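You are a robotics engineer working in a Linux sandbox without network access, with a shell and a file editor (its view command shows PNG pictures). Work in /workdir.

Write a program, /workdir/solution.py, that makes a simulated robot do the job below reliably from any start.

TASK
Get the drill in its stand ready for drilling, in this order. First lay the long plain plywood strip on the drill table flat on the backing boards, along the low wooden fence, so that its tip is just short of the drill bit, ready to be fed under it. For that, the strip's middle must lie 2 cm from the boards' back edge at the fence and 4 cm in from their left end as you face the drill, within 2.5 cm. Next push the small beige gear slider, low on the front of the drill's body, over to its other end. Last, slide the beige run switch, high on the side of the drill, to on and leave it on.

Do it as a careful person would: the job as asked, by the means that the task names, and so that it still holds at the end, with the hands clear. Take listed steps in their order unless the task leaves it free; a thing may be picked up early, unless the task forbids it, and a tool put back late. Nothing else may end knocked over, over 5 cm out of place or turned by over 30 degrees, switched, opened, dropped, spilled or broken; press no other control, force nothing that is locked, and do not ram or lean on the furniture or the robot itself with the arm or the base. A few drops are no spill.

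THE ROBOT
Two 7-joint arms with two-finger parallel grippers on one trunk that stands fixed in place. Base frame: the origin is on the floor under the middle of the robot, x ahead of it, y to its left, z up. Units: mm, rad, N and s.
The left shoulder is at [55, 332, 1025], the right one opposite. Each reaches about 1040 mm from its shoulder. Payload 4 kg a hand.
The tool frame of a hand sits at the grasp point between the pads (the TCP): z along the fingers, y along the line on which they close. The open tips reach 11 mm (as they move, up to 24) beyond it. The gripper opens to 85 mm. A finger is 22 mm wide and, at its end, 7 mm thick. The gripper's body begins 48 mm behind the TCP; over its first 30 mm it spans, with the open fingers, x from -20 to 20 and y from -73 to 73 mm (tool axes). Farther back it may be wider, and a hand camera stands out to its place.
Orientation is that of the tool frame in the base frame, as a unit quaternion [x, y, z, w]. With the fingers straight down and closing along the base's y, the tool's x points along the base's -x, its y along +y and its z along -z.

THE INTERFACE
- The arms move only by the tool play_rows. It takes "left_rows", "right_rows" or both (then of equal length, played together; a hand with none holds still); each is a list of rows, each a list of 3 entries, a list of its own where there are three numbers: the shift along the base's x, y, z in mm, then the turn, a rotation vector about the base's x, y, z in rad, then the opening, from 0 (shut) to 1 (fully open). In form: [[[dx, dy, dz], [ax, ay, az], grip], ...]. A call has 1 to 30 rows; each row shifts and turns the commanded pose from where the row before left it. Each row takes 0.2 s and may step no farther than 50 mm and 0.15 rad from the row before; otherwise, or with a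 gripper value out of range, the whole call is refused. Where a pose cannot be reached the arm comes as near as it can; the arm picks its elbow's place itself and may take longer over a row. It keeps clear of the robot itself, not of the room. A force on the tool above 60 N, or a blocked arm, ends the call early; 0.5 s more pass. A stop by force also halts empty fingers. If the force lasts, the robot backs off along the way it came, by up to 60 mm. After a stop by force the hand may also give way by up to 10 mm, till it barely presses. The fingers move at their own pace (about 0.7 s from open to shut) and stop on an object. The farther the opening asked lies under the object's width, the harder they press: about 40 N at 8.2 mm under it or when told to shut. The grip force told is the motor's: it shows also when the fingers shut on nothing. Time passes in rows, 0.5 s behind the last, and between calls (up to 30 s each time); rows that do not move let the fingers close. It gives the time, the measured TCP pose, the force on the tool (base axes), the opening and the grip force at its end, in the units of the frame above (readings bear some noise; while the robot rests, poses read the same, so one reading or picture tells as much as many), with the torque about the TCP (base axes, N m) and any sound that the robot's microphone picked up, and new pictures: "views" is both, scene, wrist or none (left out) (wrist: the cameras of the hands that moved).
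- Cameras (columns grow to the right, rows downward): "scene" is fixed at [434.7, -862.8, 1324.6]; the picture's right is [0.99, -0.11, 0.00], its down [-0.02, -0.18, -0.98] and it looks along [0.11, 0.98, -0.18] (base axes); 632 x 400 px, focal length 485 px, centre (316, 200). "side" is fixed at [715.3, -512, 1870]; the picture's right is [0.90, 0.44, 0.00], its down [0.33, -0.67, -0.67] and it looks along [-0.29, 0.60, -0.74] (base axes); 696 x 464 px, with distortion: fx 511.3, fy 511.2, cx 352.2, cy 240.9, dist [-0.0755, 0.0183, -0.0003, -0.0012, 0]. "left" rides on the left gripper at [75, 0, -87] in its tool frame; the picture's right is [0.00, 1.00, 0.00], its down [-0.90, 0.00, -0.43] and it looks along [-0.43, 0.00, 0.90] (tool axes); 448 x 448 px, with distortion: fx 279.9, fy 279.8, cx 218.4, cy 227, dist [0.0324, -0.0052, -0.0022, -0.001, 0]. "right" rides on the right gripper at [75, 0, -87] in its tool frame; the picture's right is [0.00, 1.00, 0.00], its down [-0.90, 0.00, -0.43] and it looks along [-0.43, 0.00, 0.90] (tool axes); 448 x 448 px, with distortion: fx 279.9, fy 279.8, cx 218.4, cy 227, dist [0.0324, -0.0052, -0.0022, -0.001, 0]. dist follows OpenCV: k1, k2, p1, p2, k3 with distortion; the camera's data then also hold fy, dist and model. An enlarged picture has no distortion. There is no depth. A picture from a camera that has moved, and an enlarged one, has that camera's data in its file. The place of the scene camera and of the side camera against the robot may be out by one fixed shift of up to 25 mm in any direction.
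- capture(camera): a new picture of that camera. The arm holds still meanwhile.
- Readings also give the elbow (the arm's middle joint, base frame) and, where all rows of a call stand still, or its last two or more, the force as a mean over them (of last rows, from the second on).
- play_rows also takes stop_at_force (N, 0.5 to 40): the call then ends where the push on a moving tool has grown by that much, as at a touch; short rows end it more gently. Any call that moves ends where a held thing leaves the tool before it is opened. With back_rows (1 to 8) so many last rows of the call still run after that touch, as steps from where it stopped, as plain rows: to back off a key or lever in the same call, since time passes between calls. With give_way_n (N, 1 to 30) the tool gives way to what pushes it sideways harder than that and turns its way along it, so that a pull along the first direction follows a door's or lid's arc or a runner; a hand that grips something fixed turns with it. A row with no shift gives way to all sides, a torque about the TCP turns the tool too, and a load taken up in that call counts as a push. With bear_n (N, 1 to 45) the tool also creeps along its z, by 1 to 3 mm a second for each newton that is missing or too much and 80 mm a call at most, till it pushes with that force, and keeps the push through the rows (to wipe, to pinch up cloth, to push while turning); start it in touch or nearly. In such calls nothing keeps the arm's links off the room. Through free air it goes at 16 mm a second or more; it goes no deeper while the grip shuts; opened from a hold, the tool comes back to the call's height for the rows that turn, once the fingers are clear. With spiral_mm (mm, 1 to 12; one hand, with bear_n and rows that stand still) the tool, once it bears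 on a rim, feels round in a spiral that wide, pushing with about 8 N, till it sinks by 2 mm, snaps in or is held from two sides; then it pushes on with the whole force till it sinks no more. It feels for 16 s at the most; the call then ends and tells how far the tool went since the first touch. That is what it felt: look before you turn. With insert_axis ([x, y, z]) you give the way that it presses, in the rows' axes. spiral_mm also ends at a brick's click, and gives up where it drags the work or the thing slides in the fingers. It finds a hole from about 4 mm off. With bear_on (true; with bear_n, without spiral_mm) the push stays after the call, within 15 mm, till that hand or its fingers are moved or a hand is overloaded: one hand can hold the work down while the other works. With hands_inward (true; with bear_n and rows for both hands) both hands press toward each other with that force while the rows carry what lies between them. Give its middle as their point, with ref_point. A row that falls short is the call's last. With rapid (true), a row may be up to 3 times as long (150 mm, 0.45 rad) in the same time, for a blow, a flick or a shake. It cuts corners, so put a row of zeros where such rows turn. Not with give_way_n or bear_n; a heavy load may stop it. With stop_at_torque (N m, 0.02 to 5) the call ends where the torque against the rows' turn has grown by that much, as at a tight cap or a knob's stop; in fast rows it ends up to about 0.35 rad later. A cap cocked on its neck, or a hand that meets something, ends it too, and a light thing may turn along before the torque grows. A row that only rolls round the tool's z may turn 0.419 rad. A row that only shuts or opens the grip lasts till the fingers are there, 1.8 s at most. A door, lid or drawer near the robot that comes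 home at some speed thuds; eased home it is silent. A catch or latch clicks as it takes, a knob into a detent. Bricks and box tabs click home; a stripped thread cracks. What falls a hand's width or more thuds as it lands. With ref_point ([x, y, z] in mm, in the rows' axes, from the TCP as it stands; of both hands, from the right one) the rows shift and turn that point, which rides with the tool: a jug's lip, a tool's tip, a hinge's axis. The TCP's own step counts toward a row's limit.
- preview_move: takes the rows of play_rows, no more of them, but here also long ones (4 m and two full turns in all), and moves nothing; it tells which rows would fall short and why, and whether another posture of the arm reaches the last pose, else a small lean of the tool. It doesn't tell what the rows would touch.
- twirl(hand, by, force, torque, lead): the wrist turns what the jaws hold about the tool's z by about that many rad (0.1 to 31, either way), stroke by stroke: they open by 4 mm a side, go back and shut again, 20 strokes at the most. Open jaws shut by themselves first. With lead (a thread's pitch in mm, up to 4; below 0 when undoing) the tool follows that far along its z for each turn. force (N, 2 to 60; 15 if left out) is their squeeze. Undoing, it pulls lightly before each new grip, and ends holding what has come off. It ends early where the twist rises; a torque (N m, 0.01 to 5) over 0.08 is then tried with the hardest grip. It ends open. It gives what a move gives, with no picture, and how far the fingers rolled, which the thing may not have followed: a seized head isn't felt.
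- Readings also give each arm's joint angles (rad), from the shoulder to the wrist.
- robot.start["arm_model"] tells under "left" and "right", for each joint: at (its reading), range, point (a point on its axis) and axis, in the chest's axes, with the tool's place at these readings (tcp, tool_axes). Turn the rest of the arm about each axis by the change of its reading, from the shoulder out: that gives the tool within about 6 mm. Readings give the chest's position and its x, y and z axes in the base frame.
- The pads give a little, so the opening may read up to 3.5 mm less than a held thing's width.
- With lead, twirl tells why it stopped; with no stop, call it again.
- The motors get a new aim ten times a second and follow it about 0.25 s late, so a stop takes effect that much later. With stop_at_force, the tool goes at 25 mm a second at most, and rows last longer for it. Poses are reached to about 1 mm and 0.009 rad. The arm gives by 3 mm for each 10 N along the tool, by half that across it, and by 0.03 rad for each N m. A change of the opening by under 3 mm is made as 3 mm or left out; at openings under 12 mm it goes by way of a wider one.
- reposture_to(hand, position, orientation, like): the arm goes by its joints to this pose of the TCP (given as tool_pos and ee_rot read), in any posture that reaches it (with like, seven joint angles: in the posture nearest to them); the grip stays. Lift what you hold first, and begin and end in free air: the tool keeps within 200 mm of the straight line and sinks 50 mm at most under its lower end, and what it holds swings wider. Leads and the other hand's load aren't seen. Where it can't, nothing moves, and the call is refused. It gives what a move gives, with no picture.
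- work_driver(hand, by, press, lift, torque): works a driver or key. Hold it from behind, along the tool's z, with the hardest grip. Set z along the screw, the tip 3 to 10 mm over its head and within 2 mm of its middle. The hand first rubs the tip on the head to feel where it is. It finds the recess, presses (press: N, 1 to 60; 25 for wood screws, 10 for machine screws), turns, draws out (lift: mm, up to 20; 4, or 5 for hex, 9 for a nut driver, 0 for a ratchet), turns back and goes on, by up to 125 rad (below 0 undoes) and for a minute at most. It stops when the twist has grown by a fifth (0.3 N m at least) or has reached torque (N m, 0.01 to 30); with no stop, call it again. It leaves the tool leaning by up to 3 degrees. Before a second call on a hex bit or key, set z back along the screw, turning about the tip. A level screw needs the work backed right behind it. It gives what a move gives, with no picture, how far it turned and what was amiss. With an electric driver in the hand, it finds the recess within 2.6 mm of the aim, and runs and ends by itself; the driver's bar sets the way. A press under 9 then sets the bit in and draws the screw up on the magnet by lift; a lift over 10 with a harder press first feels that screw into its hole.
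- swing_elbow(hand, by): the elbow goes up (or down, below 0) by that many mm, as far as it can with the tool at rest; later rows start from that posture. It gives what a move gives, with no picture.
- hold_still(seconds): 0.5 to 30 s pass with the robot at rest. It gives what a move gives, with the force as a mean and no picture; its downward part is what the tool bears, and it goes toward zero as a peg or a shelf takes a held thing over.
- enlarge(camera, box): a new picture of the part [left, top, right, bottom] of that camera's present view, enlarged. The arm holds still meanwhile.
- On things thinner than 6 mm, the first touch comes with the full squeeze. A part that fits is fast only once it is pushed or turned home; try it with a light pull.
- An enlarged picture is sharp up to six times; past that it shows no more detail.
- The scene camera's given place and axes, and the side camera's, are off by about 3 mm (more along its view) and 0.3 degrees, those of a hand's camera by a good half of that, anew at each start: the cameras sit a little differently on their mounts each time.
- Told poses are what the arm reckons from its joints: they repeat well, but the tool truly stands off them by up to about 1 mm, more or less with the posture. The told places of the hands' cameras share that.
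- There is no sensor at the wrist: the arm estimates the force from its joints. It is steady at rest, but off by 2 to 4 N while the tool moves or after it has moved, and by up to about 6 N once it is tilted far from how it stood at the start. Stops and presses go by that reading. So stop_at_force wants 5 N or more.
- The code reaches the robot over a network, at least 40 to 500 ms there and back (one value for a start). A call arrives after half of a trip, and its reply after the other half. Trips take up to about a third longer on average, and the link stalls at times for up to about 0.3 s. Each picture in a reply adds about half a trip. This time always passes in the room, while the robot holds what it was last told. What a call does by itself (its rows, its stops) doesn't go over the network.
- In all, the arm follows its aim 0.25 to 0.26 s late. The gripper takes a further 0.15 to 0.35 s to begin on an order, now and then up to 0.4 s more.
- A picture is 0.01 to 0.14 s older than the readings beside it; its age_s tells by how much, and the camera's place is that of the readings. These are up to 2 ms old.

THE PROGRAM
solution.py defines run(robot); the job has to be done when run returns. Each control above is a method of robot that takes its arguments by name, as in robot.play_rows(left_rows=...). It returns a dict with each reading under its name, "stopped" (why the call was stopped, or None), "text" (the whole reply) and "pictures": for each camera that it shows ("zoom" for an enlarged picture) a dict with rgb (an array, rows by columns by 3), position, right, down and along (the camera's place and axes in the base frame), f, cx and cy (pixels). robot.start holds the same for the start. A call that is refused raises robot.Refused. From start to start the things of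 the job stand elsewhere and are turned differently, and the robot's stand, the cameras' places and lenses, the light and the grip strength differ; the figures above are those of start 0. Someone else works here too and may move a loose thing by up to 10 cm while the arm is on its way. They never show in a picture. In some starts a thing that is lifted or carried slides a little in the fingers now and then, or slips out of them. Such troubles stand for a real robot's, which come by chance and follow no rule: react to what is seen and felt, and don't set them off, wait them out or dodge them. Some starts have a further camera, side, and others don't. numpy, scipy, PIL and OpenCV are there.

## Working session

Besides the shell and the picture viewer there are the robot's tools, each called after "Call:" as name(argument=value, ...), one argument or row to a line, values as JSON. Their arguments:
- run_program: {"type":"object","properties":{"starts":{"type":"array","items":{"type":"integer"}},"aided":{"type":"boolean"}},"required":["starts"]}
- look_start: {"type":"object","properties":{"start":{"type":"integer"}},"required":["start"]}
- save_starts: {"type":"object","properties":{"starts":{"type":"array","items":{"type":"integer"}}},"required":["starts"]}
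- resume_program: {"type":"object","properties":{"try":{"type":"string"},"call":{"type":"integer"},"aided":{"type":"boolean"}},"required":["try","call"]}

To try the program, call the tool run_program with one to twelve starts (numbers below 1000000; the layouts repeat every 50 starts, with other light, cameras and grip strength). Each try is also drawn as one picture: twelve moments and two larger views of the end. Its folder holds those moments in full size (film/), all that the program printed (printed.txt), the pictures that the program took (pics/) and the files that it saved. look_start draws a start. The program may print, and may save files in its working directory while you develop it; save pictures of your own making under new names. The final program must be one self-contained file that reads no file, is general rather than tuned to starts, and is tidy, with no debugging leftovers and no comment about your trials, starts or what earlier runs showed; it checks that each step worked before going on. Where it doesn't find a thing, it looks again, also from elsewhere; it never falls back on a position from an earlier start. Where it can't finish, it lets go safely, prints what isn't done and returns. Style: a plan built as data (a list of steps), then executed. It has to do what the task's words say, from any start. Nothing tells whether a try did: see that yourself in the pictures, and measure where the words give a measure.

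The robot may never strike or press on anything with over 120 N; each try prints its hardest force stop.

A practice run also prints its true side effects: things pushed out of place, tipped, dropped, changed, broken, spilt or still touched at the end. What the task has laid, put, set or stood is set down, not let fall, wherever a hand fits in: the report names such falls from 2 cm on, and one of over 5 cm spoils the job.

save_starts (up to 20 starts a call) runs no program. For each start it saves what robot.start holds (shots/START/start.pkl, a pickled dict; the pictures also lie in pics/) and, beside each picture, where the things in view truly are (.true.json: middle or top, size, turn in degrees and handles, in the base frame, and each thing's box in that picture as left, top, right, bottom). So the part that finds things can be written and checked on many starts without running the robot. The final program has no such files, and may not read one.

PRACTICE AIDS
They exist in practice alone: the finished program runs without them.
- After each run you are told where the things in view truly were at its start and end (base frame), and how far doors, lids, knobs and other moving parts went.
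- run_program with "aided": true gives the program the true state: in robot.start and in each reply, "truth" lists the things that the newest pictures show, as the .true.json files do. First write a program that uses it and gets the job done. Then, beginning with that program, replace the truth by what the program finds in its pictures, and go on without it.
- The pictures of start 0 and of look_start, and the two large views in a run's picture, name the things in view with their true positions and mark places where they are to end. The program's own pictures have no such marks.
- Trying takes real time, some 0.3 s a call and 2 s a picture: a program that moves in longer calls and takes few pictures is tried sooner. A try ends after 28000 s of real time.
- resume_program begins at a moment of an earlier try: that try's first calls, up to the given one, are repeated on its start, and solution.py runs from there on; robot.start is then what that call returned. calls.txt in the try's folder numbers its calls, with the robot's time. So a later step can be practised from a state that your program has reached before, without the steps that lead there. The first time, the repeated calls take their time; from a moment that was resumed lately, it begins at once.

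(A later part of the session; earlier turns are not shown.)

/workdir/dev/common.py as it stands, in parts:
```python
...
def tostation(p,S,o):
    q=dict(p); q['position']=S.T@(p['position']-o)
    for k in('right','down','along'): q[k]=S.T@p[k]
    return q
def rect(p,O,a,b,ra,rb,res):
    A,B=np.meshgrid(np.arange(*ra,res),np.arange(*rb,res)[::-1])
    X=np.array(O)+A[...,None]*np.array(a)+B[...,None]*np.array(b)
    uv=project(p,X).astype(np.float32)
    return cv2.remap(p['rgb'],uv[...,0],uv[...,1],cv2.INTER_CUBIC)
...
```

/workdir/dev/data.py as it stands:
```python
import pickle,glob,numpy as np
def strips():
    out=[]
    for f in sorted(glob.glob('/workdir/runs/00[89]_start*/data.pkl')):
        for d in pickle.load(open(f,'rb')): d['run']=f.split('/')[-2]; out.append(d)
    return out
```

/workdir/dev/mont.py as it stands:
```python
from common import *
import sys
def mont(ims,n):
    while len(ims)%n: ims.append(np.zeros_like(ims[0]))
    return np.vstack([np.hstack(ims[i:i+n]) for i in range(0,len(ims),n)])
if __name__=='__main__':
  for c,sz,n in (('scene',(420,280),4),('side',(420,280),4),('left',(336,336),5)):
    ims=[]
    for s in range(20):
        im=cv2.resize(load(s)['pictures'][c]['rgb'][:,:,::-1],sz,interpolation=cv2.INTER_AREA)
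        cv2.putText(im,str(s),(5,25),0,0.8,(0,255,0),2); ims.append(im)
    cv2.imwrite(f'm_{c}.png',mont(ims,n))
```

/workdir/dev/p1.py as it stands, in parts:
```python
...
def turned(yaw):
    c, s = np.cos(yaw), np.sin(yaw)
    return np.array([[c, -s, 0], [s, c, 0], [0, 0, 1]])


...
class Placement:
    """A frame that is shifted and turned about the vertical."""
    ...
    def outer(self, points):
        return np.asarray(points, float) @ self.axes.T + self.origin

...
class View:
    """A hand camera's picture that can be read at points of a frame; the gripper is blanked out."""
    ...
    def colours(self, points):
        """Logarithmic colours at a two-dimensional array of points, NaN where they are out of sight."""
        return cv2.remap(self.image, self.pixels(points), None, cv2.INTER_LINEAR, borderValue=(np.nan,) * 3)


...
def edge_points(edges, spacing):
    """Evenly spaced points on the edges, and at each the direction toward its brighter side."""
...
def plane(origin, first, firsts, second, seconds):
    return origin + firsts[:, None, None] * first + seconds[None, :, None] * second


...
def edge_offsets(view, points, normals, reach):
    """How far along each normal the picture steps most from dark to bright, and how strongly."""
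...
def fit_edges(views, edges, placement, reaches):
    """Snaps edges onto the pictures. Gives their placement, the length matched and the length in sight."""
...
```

View /workdir/dev/a.png

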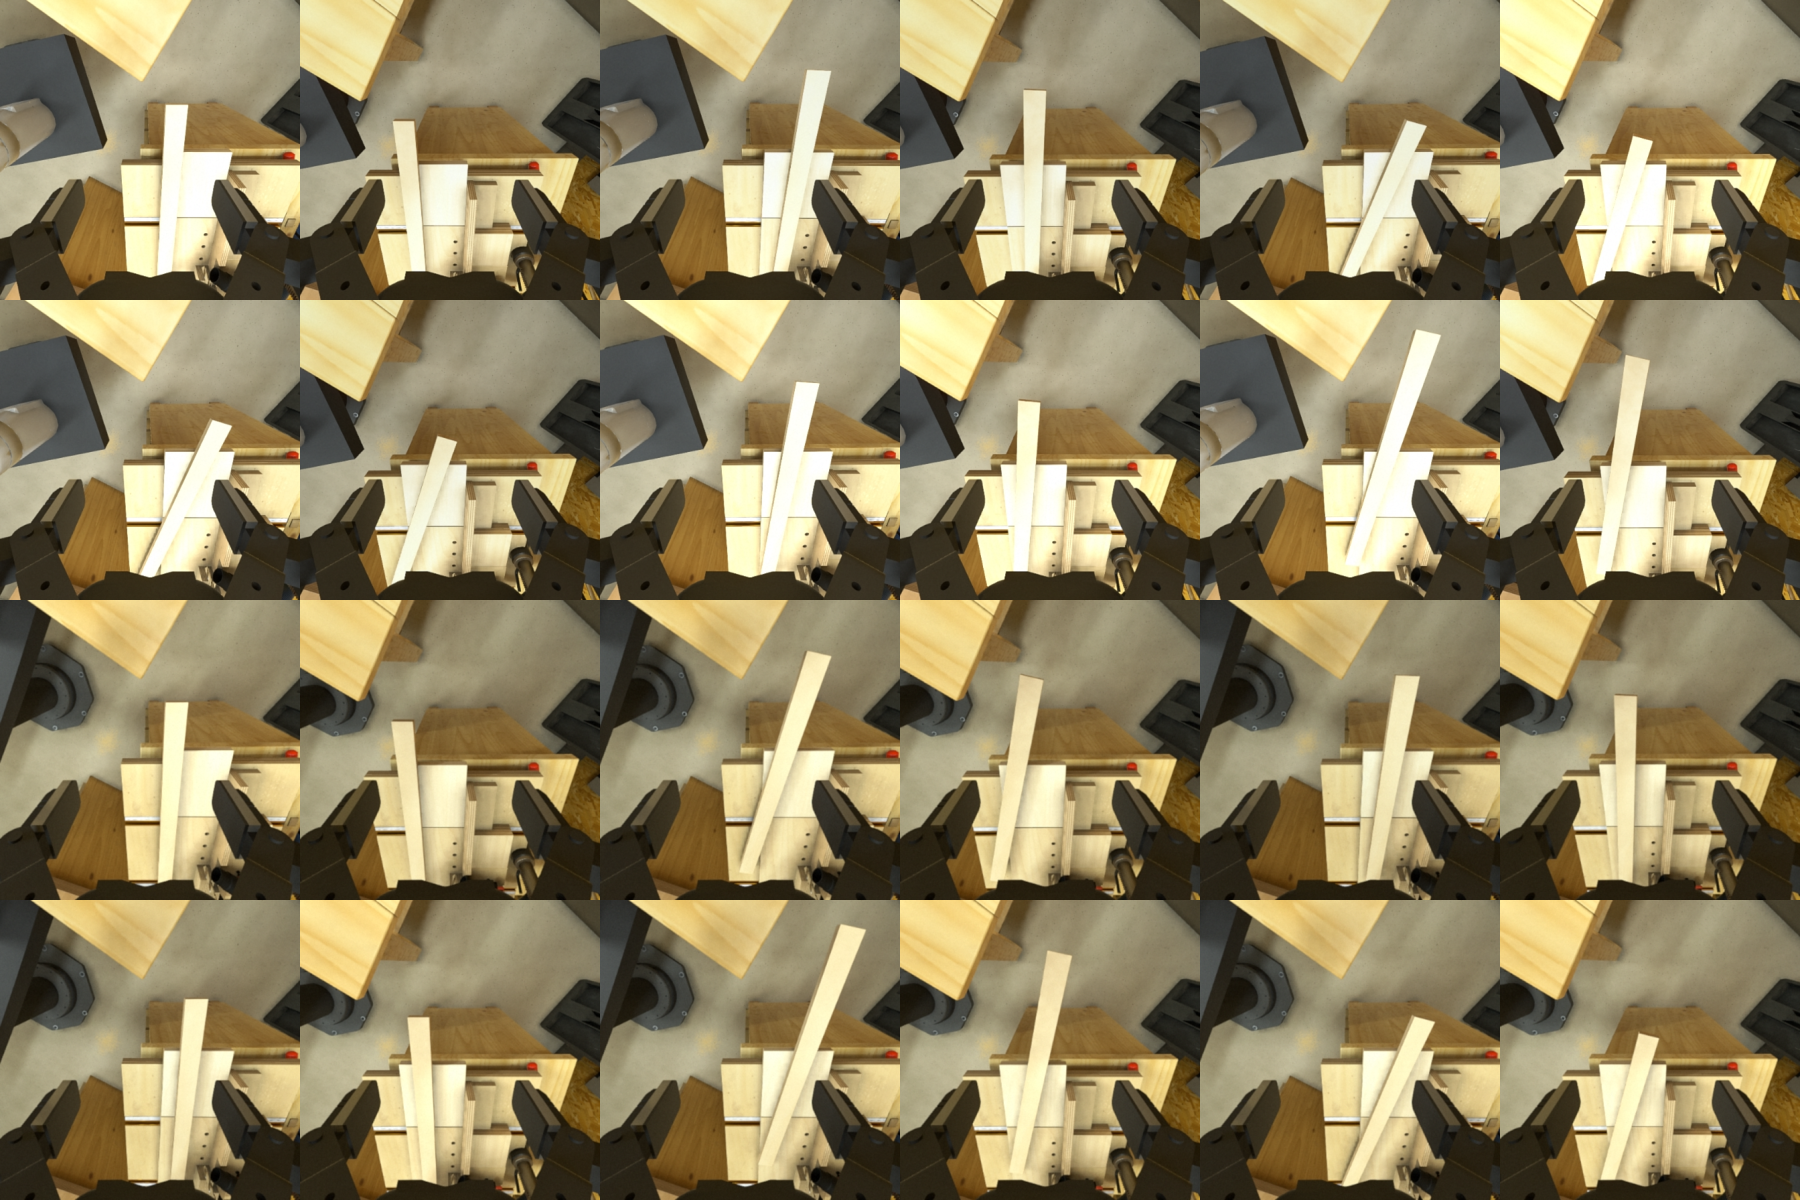

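```bash
cd /workdir/dev; cat > p4.py <<'E'
from p3 import *
STRIP_LENGTH, STRIP_WIDTH, STRIP_TOP = 533.0, 38.0, 858.0


def box_mean(field, rows, columns):
    return cv2.blur(np.nan_to_num(field), (int(columns) | 1, int(rows) | 1), borderType=cv2.BORDER_CONSTANT)


def difference(field, shift, axis):
    return np.roll(field, -shift, axis) - np.roll(field, shift, axis)


def strip_evidence(colours, cell):
    """For a strip with its middle at each cell: how well its sides and left end show, and how uneven its top is."""
    length, width, gap = STRIP_LENGTH / cell[0], STRIP_WIDTH / cell[1], max(1, round(1.2 / cell[1]))
    across = difference(cv2.blur(colours, (1, int(12 / cell[0]) | 1)), gap, 1)
    along = difference(cv2.blur(colours, (int(8 / cell[1]) | 1, 1)), max(1, round(1.5 / cell[0])), 0)
    side, cross = np.linalg.norm(across, axis=-1), np.linalg.norm(along, axis=-1)
    side = side / (side + 0.12)
    sides = box_mean(np.roll(side, round(width / 2), 1) + np.roll(side, -round(width / 2), 1), length, 1) / 2
    rise = box_mean(along.mean(-1) / (cross + 0.3), 1, 0.8 * width)
    end = np.roll(rise, round(length / 2), 0)
    uneven = box_mean(side / 2 + 4 * np.clip(cross - 0.06, 0, 1), length - 14 / cell[0], 0.75 * width)
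    seen = box_mean(np.isfinite(side).astype(np.float32), length, width)
    return np.stack([sides, end, uneven, seen])


def match_strip(views, guess, reach, turns, cell):
    """The strip's best placement within reach of a guess, with the share of its sides that shows, and of its end."""
    cell = np.array(cell)
    inner = np.rint(np.array(reach) / cell).astype(int)
    rim = np.ceil((np.array([STRIP_LENGTH, STRIP_WIDTH]) / 2 + 10) / cell).astype(int)
    alongs, acrosses = (np.arange(-count, count + 1) * step for count, step in zip(inner + rim, cell))
    best = None
    for yaw in guess.yaw + np.radians(turns):
        axes = turned(yaw)
        grid = plane(guess.origin + STRIP_TOP * UP, axes[:, 0], alongs, axes[:, 1], acrosses)
        evidence = np.mean([strip_evidence(view.colours(grid), cell) for view in views], 0)
        sides, end, uneven, seen = evidence[:, rim[0]:-rim[0], rim[1]:-rim[1]]
        score = sides + 0.25 * end - uneven
        at = np.unravel_index(score.argmax(), score.shape)
        if best is None or score[at] > best[0]:
            best = score[at], Placement(*grid[at[0] + rim[0], at[1] + rim[1], :2], yaw), (sides[at] - uneven[at]) / max(seen[at], 0.1), end[at]
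    return best[1:]


def find_strip(views):
    rough = match_strip(views, Placement(-190, -70), (180, 130), np.arange(-40, 41, 1.0), (4.0, 2.0))[0]
    return match_strip(views, rough, (8, 5), np.arange(-1.4, 1.5, 0.2), (1.0, 0.5))
E
cat > t4.py <<'E'
from p4 import *
from data import *
import time
D=strips(); k=0
def err(p,d):
    c,a=d['strip']; return '%5.1f %5.1f %5.1f'%(p.x-c[0],p.y-c[1],np.degrees(p.yaw)-a)
for i,d in enumerate(D):
    if d['tag']!='A': continue
    t=time.process_time(); st=Placement(*d['station']); V=[View(e['reading'],'left',st) for e in D[i:i+2]]
    p,s,e=find_strip(V); f=fit_edges([View(e['reading'],'left') for e in D[i:i+2]],STATION_EDGES,st,(8,5,4))
    line=f"{d['run']:12s} {err(p,d)} s {s:.2f} e {e:.2f} t {time.process_time()-t:.1f} | st {st.inner(f[0].origin)[:2].round(1)} {np.degrees(f[0].yaw-st.yaw):.2f} {f[1]/f[2]:.2f}"
    if i+2<len(D) and D[i+2]['tag']=='N':
        v=View(D[i+2]['reading'],'left',st); q,s,e=match_strip([v],p,(0,10),np.arange(-3,3.1,.3),(1,.5))
        line+=f" | near {p.inner(q.origin)[1]:.1f} {np.degrees(q.yaw-p.yaw):.1f} s {s:.2f}"
        q,s,e=match_strip([v],Placement(p.x,p.y+30,p.yaw),(0,10),np.arange(-3,3.1,.3),(1,.5)); line+=f' off {s:.2f}'
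    print(line,flush=True)
E
python t4.py
```

```text
008_start7    63.3 -35.4  22.8 s -0.17 e 0.42 t 1.1 | st [0.7 1.8] 0.20 0.76 | near -10.0 -3.0 s 0.00 off 0.00
008_start7   116.6 -83.8  24.6 s -0.16 e 0.42 t 1.0 | st [0.9 1.7] 0.19 0.79 | near -10.0 -3.0 s 0.00 off 0.00
008_start7    44.2 -43.3  36.8 s -0.25 e 0.44 t 1.1 | st [0.9 1.7] 0.19 0.75 | near -10.0 -3.0 s 0.00 off 0.00
008_start7    42.5 -37.2  39.4 s -0.22 e 0.43 t 1.0 | st [0.6 1.7] 0.20 0.78 | near -10.0 -3.0 s 0.00 off 0.00
008_start7    98.9 -61.5  27.4 s -0.16 e 0.42 t 1.0 | st [0.9 1.8] 0.18 0.75 | near -10.0 -3.0 s 0.00 off 0.00
008_start7   172.0 -55.0  32.2 s -0.19 e 0.44 t 1.0 | st [0.8 1.6] 0.15 0.78
009_start12   83.3  66.9   6.8 s 0.08 e 0.44 t 1.0 | st [-3.9 -1.1] 0.20 0.72 | near -10.0 -3.0 s 0.00 off 0.00
009_start12   44.8  58.0   0.6 s 0.03 e 0.45 t 1.0 | st [-3.9 -1.3] 0.22 0.74 | near -10.0 -3.0 s 0.00 off 0.00
009_start12  108.4 -29.9  14.4 s 0.13 e 0.44 t 1.0 | st [-3.9 -1.3] 0.26 0.75 | near -10.0 -3.0 s 0.00 off 0.00
009_start12  134.0 -22.1  23.2 s 0.09 e 0.44 t 1.1 | st [-3.8 -1.2] 0.25 0.75 | near -10.0 -3.0 s 0.00 off 0.00
009_start12   -3.2  -1.2   0.4 s 0.44 e 0.46 t 1.0 | st [-4.  -1.1] 0.26 0.73 | near -10.0 -3.0 s 0.00 off 0.00
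009_start12  136.7  89.1  17.6 s 0.12 e 0.45 t 1.0 | st [-3.9 -1.2] 0.20 0.70
009_start13    1.5  -2.9  -0.2 s 0.71 e 0.46 t 1.0 | st [-0.3 -1.8] 0.27 0.75 | near -10.0 -3.0 s 0.00 off 0.00
009_start13  146.4 110.1   9.6 s 0.03 e 0.36 t 1.0 | st [-0.5 -1.9] 0.29 0.80 | near -10.0 -3.0 s 0.00 off 0.00
009_start13   -0.5  -9.7  -2.2 s 0.33 e 0.46 t 1.1 | st [-0.4 -1.8] 0.29 0.80 | near -10.0 -3.0 s 0.00 off 0.00
009_start13   -1.0 -10.7  -2.2 s 0.29 e 0.46 t 1.1 | st [-0.2 -1.8] 0.30 0.78 | near -10.0 -3.0 s 0.00 off 0.00
009_start13  203.0 148.7  -7.4 s 0.11 e 0.25 t 1.0 | st [-0.3 -1.7] 0.24 0.81 | near -10.0 -3.0 s 0.00 off 0.00
009_start13  150.5 -22.7  11.4 s 0.15 e 0.44 t 1.0 | st [-0.4 -1.7] 0.26 0.79
009_start2    88.9  38.9   0.2 s 0.28 e 0.47 t 1.0 | st [0.4 1.4] 0.27 0.71 | near -10.0 -3.0 s 0.00 off 0.00
009_start2   163.8  56.0  -1.4 s 0.05 e 0.47 t 1.0 | st [0.6 1.7] 0.38 0.74 | near 1.5 1.2 s 0.02 off 0.00
009_start2   160.0 -78.7   7.8 s 0.02 e 0.24 t 1.0 | st [0.4 1.7] 0.28 0.71 | near -10.0 -3.0 s 0.00 off 0.00
009_start2   168.4 -50.4  11.4 s 0.14 e 0.47 t 1.0 | st [0.4 1.5] 0.27 0.71 | near -0.5 -3.0 s 0.10 off -0.05
009_start2   142.4 -31.0   8.4 s 0.15 e 0.47 t 1.0 | st [0.7 1.7] 0.31 0.74 | near -10.0 -3.0 s 0.00 off 0.00
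009_start2    90.8  58.0   4.2 s 0.07 e 0.47 t 1.1 | st [0.5 1.5] 0.29 0.71
009_start21   -0.4  -8.7  -2.4 s 0.25 e 0.47 t 1.0 | st [-0.3 -0.5] -0.02 0.67 | near -10.0 -3.0 s 0.00 off 0.00
009_start21  164.2  65.9   9.6 s 0.02 e 0.46 t 1.0 | st [-0.3 -0.7] -0.04 0.65 | near -10.0 -3.0 s 0.00 off 0.00
009_start21  129.0  65.2   2.6 s 0.07 e 0.46 t 1.0 | st [-0.1 -0.5] -0.00 0.65 | near -10.0 -3.0 s 0.00 off 0.00
009_start21   92.5  50.9   2.4 s 0.02 e 0.46 t 1.0 | st [-0.2 -0.5] 0.01 0.66 | near -10.0 -3.0 s 0.00 off 0.00
009_start21  195.6  47.2  10.4 s 0.14 e 0.45 t 1.0 | st [-0.2 -0.4] 0.02 0.67 | near -9.5 -1.5 s 0.37 off -0.07
009_start21    5.9  35.0   9.0 s 0.08 e 0.44 t 1.0 | st [-0.2 -0.7] -0.01 0.65
```

```bash
cd /workdir/dev; python - <<'E'
s=open('p4.py').read()
s=s.replace("cv2.blur(colours, (1, int(12 / cell[0]) | 1))","cv2.GaussianBlur(colours, (1, int(20 / cell[0]) | 1), 0)").replace("cv2.blur(colours, (int(8 / cell[1]) | 1, 1))","cv2.GaussianBlur(colours, (int(10 / cell[1]) | 1, 1), 0)")
open('p4.py','w').write(s)
E
python t4.py; cat > t5.py <<'E'
from p4 import *
from data import *
D=[d for d in strips() if d['tag'] in 'AB']
R={}
for i in range(0,len(D),2):
    V=[View(e['reading'],'left') for e in D[i:i+2]]; p=fit_edges(V,STATION_EDGES,Placement(*D[i]['station']),(8,5,4))[0]
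    for k,e in enumerate(STATION_EDGES):
        pts,n=edge_points([e],6)
        for j,v in enumerate(V):
            o,s=edge_offsets(v,p.outer(pts),n@p.axes.T,4); m=np.isfinite(s)
            R.setdefault((k,j),[]).extend(zip(o[m],s[m]))
for k,e in enumerate(STATION_EDGES):
    print(e,*['n %4d off %5.1f iqr %4.1f str %.2f |'%(len(R[k,j]),np.median(np.array(R[k,j])[:,0]),np.subtract(*np.percentile(np.array(R[k,j])[:,0],[75,25])),np.median(np.array(R[k,j])[:,1])) if R[k,j] else '-' for j in (0,1)])
E
python t5.py
```

```text
008_start7     1.6   0.8  -0.2 s 0.68 e 0.45 t 1.0 | st [0.7 1.8] 0.20 0.76 | near 0.0 0.3 s 0.62 off 0.08
008_start7     2.5   1.1  -0.2 s 0.66 e 0.42 t 1.0 | st [0.9 1.7] 0.19 0.79 | near -0.5 0.3 s 0.56 off 0.18
008_start7     0.5   1.3   0.2 s 0.57 e 0.46 t 1.0 | st [0.9 1.7] 0.19 0.75 | near -0.5 0.3 s 0.62 off -0.00
008_start7    -0.1   0.5  -0.2 s 0.61 e 0.46 t 1.1 | st [0.6 1.7] 0.20 0.78 | near 0.0 -0.0 s 0.64 off -0.01
008_start7     1.2   1.2   0.0 s 0.60 e 0.43 t 1.1 | st [0.9 1.8] 0.18 0.75 | near 0.0 0.3 s 0.58 off 0.11
008_start7     1.8   1.1  -0.2 s 0.65 e 0.39 t 1.1 | st [0.8 1.6] 0.15 0.78
009_start12   -2.5  -1.9  -0.0 s 0.70 e 0.47 t 1.0 | st [-3.9 -1.1] 0.20 0.72 | near 1.5 -0.0 s 0.65 off 0.07
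009_start12   -2.8  -1.7  -0.0 s 0.62 e 0.47 t 1.0 | st [-3.9 -1.3] 0.22 0.74 | near 1.5 -0.3 s 0.64 off 0.04
009_start12   -2.0  -1.8   0.2 s 0.62 e 0.47 t 1.2 | st [-3.9 -1.3] 0.26 0.75 | near 2.0 -0.0 s 0.61 off 0.07
009_start12   -2.8  -2.3  -0.2 s 0.62 e 0.45 t 1.2 | st [-3.8 -1.2] 0.25 0.75 | near 2.0 -0.0 s 0.58 off 0.02
009_start12   -3.3  -1.8   0.2 s 0.61 e 0.47 t 1.2 | st [-4.  -1.1] 0.26 0.73 | near 2.5 -0.0 s 0.62 off 0.01
009_start12   -2.7  -1.7  -0.4 s 0.68 e 0.45 t 1.2 | st [-3.9 -1.2] 0.20 0.70
009_start13    1.5  -2.9  -0.2 s 0.71 e 0.46 t 1.1 | st [-0.3 -1.8] 0.27 0.75 | near 1.5 -0.0 s 0.57 off 0.03
009_start13    0.5  -4.0   0.2 s 0.62 e 0.45 t 1.2 | st [-0.5 -1.9] 0.29 0.80 | near 1.0 0.3 s 0.54 off 0.08
009_start13    0.9  -3.5  -0.6 s 0.62 e 0.47 t 1.2 | st [-0.4 -1.8] 0.29 0.80 | near 1.0 0.3 s 0.59 off -0.05
009_start13    0.2  -3.3  -0.2 s 0.61 e 0.46 t 1.1 | st [-0.2 -1.8] 0.30 0.78 | near 2.0 0.3 s 0.56 off -0.04
009_start13    3.0  -2.5  -0.6 s 0.68 e 0.38 t 1.1 | st [-0.3 -1.7] 0.24 0.81 | near 1.5 0.3 s 0.53 off -0.07
009_start13    2.1  -3.4   0.2 s 0.63 e 0.41 t 1.1 | st [-0.4 -1.7] 0.26 0.79
009_start2     0.6   0.7   0.2 s 0.77 e 0.47 t 1.2 | st [0.4 1.4] 0.27 0.71 | near -0.5 -0.0 s 0.70 off 0.08
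009_start2     0.7   0.7  -0.0 s 0.73 e 0.42 t 1.2 | st [0.6 1.7] 0.38 0.74 | near 0.0 -0.0 s 0.61 off -0.02
009_start2     0.1   1.2   0.4 s 0.72 e 0.45 t 1.2 | st [0.4 1.7] 0.28 0.71 | near -0.5 -0.0 s 0.65 off 0.25
009_start2     0.5   0.5   0.4 s 0.72 e 0.42 t 1.2 | st [0.4 1.5] 0.27 0.71 | near -0.5 -0.0 s 0.57 off 0.09
009_start2     1.7   0.6   0.6 s 0.74 e 0.45 t 1.1 | st [0.7 1.7] 0.31 0.74 | near -0.5 -0.0 s 0.64 off 0.09
009_start2     0.2   0.7  -0.2 s 0.77 e 0.47 t 1.1 | st [0.5 1.5] 0.29 0.71
009_start21   -0.5  -0.4  -0.0 s 0.74 e 0.47 t 1.1 | st [-0.3 -0.5] -0.02 0.67 | near -0.5 -0.0 s 0.72 off 0.07
009_start21    0.8  -0.5  -0.2 s 0.72 e 0.41 t 1.1 | st [-0.3 -0.7] -0.04 0.65 | near -0.5 -0.0 s 0.67 off -0.03
009_start21    0.4   0.0  -0.6 s 0.69 e 0.44 t 1.1 | st [-0.1 -0.5] -0.00 0.65 | near -0.5 -0.0 s 0.67 off 0.09
009_start21   -0.9  -0.2  -0.4 s 0.68 e 0.47 t 1.1 | st [-0.2 -0.5] 0.01 0.66 | near -1.0 -0.0 s 0.69 off 0.12
009_start21   -0.9   0.0   0.2 s 0.70 e 0.41 t 1.1 | st [-0.2 -0.4] 0.02 0.67 | near -0.5 -0.0 s 0.63 off -0.00
009_start21   -0.9  -0.3   0.4 s 0.65 e 0.47 t 1.0 | st [-0.2 -0.7] -0.01 0.65
((-277.5, -205.3), (222.5, -205.3), 825.0) n 1744 off   0.0 iqr  0.6 str 0.76 | n  638 off   0.1 iqr  0.8 str 0.69 |
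((222.5, -205.3), (222.5, -50), 825.0) - -
((-277.5, -120), (-277.5, -205.3), 825.0) n  420 off  -0.3 iqr  0.4 str 0.62 | n  184 off  -0.4 iqr  0.4 str 0.63 |
((-277.5, 190), (-277.5, 60), 825.0) n  562 off  -0.2 iqr  0.3 str 0.56 | n  295 off  -0.4 iqr  0.3 str 0.52 |
((-128.3, -125), (-128.3, -205), 825.0) n  390 off   1.2 iqr  1.8 str 0.16 | n  310 off   1.4 iqr  1.8 str 0.17 |
((-115.3, -205), (-115.3, -125), 825.0) n  390 off  -2.8 iqr  0.4 str 0.73 | n  340 off  -2.9 iqr  0.4 str 0.74 |
((-98.3, -125), (-98.3, -205), 825.0) n  390 off  -3.0 iqr  1.7 str 0.74 | n  374 off  -2.9 iqr  1.4 str 0.76 |
((124.5, -205), (124.5, -125), 825.0) - -
((141.0, -125), (141.0, -205), 825.0) - -
((-318, 21.3), (-318, -115.7), 843.0) n  690 off   0.1 iqr  0.6 str 0.60 | n  690 off   0.1 iqr  0.4 str 0.64 |
((-150, 21.3), (-318, 21.3), 843.0) n  228 off  -0.1 iqr  1.9 str 0.80 | n  840 off   0.7 iqr  1.9 str 0.26 |
```

```bash
cd /workdir/dev; python - <<'E'
from data import *
from common import *
from p4 import Placement
from mont import mont
D=[d for d in strips() if d['run']=='009_start13']
ims=[]
for d in [d for d in D if d['tag'] in 'AB'][8:10]:
    st=Placement(*d['station']); p=tostation({k:np.array(v) for k,v in d['reading']['pictures']['left'].items()},st.axes,st.origin)
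    for z in (800,850,900):
        ra=(-620,-250); rb=(-300,100); ims.append(grid(rect(p,[0,0,z],[1,0,0],[0,1,0],ra,rb,.8),ra,rb,.8,50))
cv2.imwrite('a.png',mont(ims,3))
E
```

```text
(no output)
```

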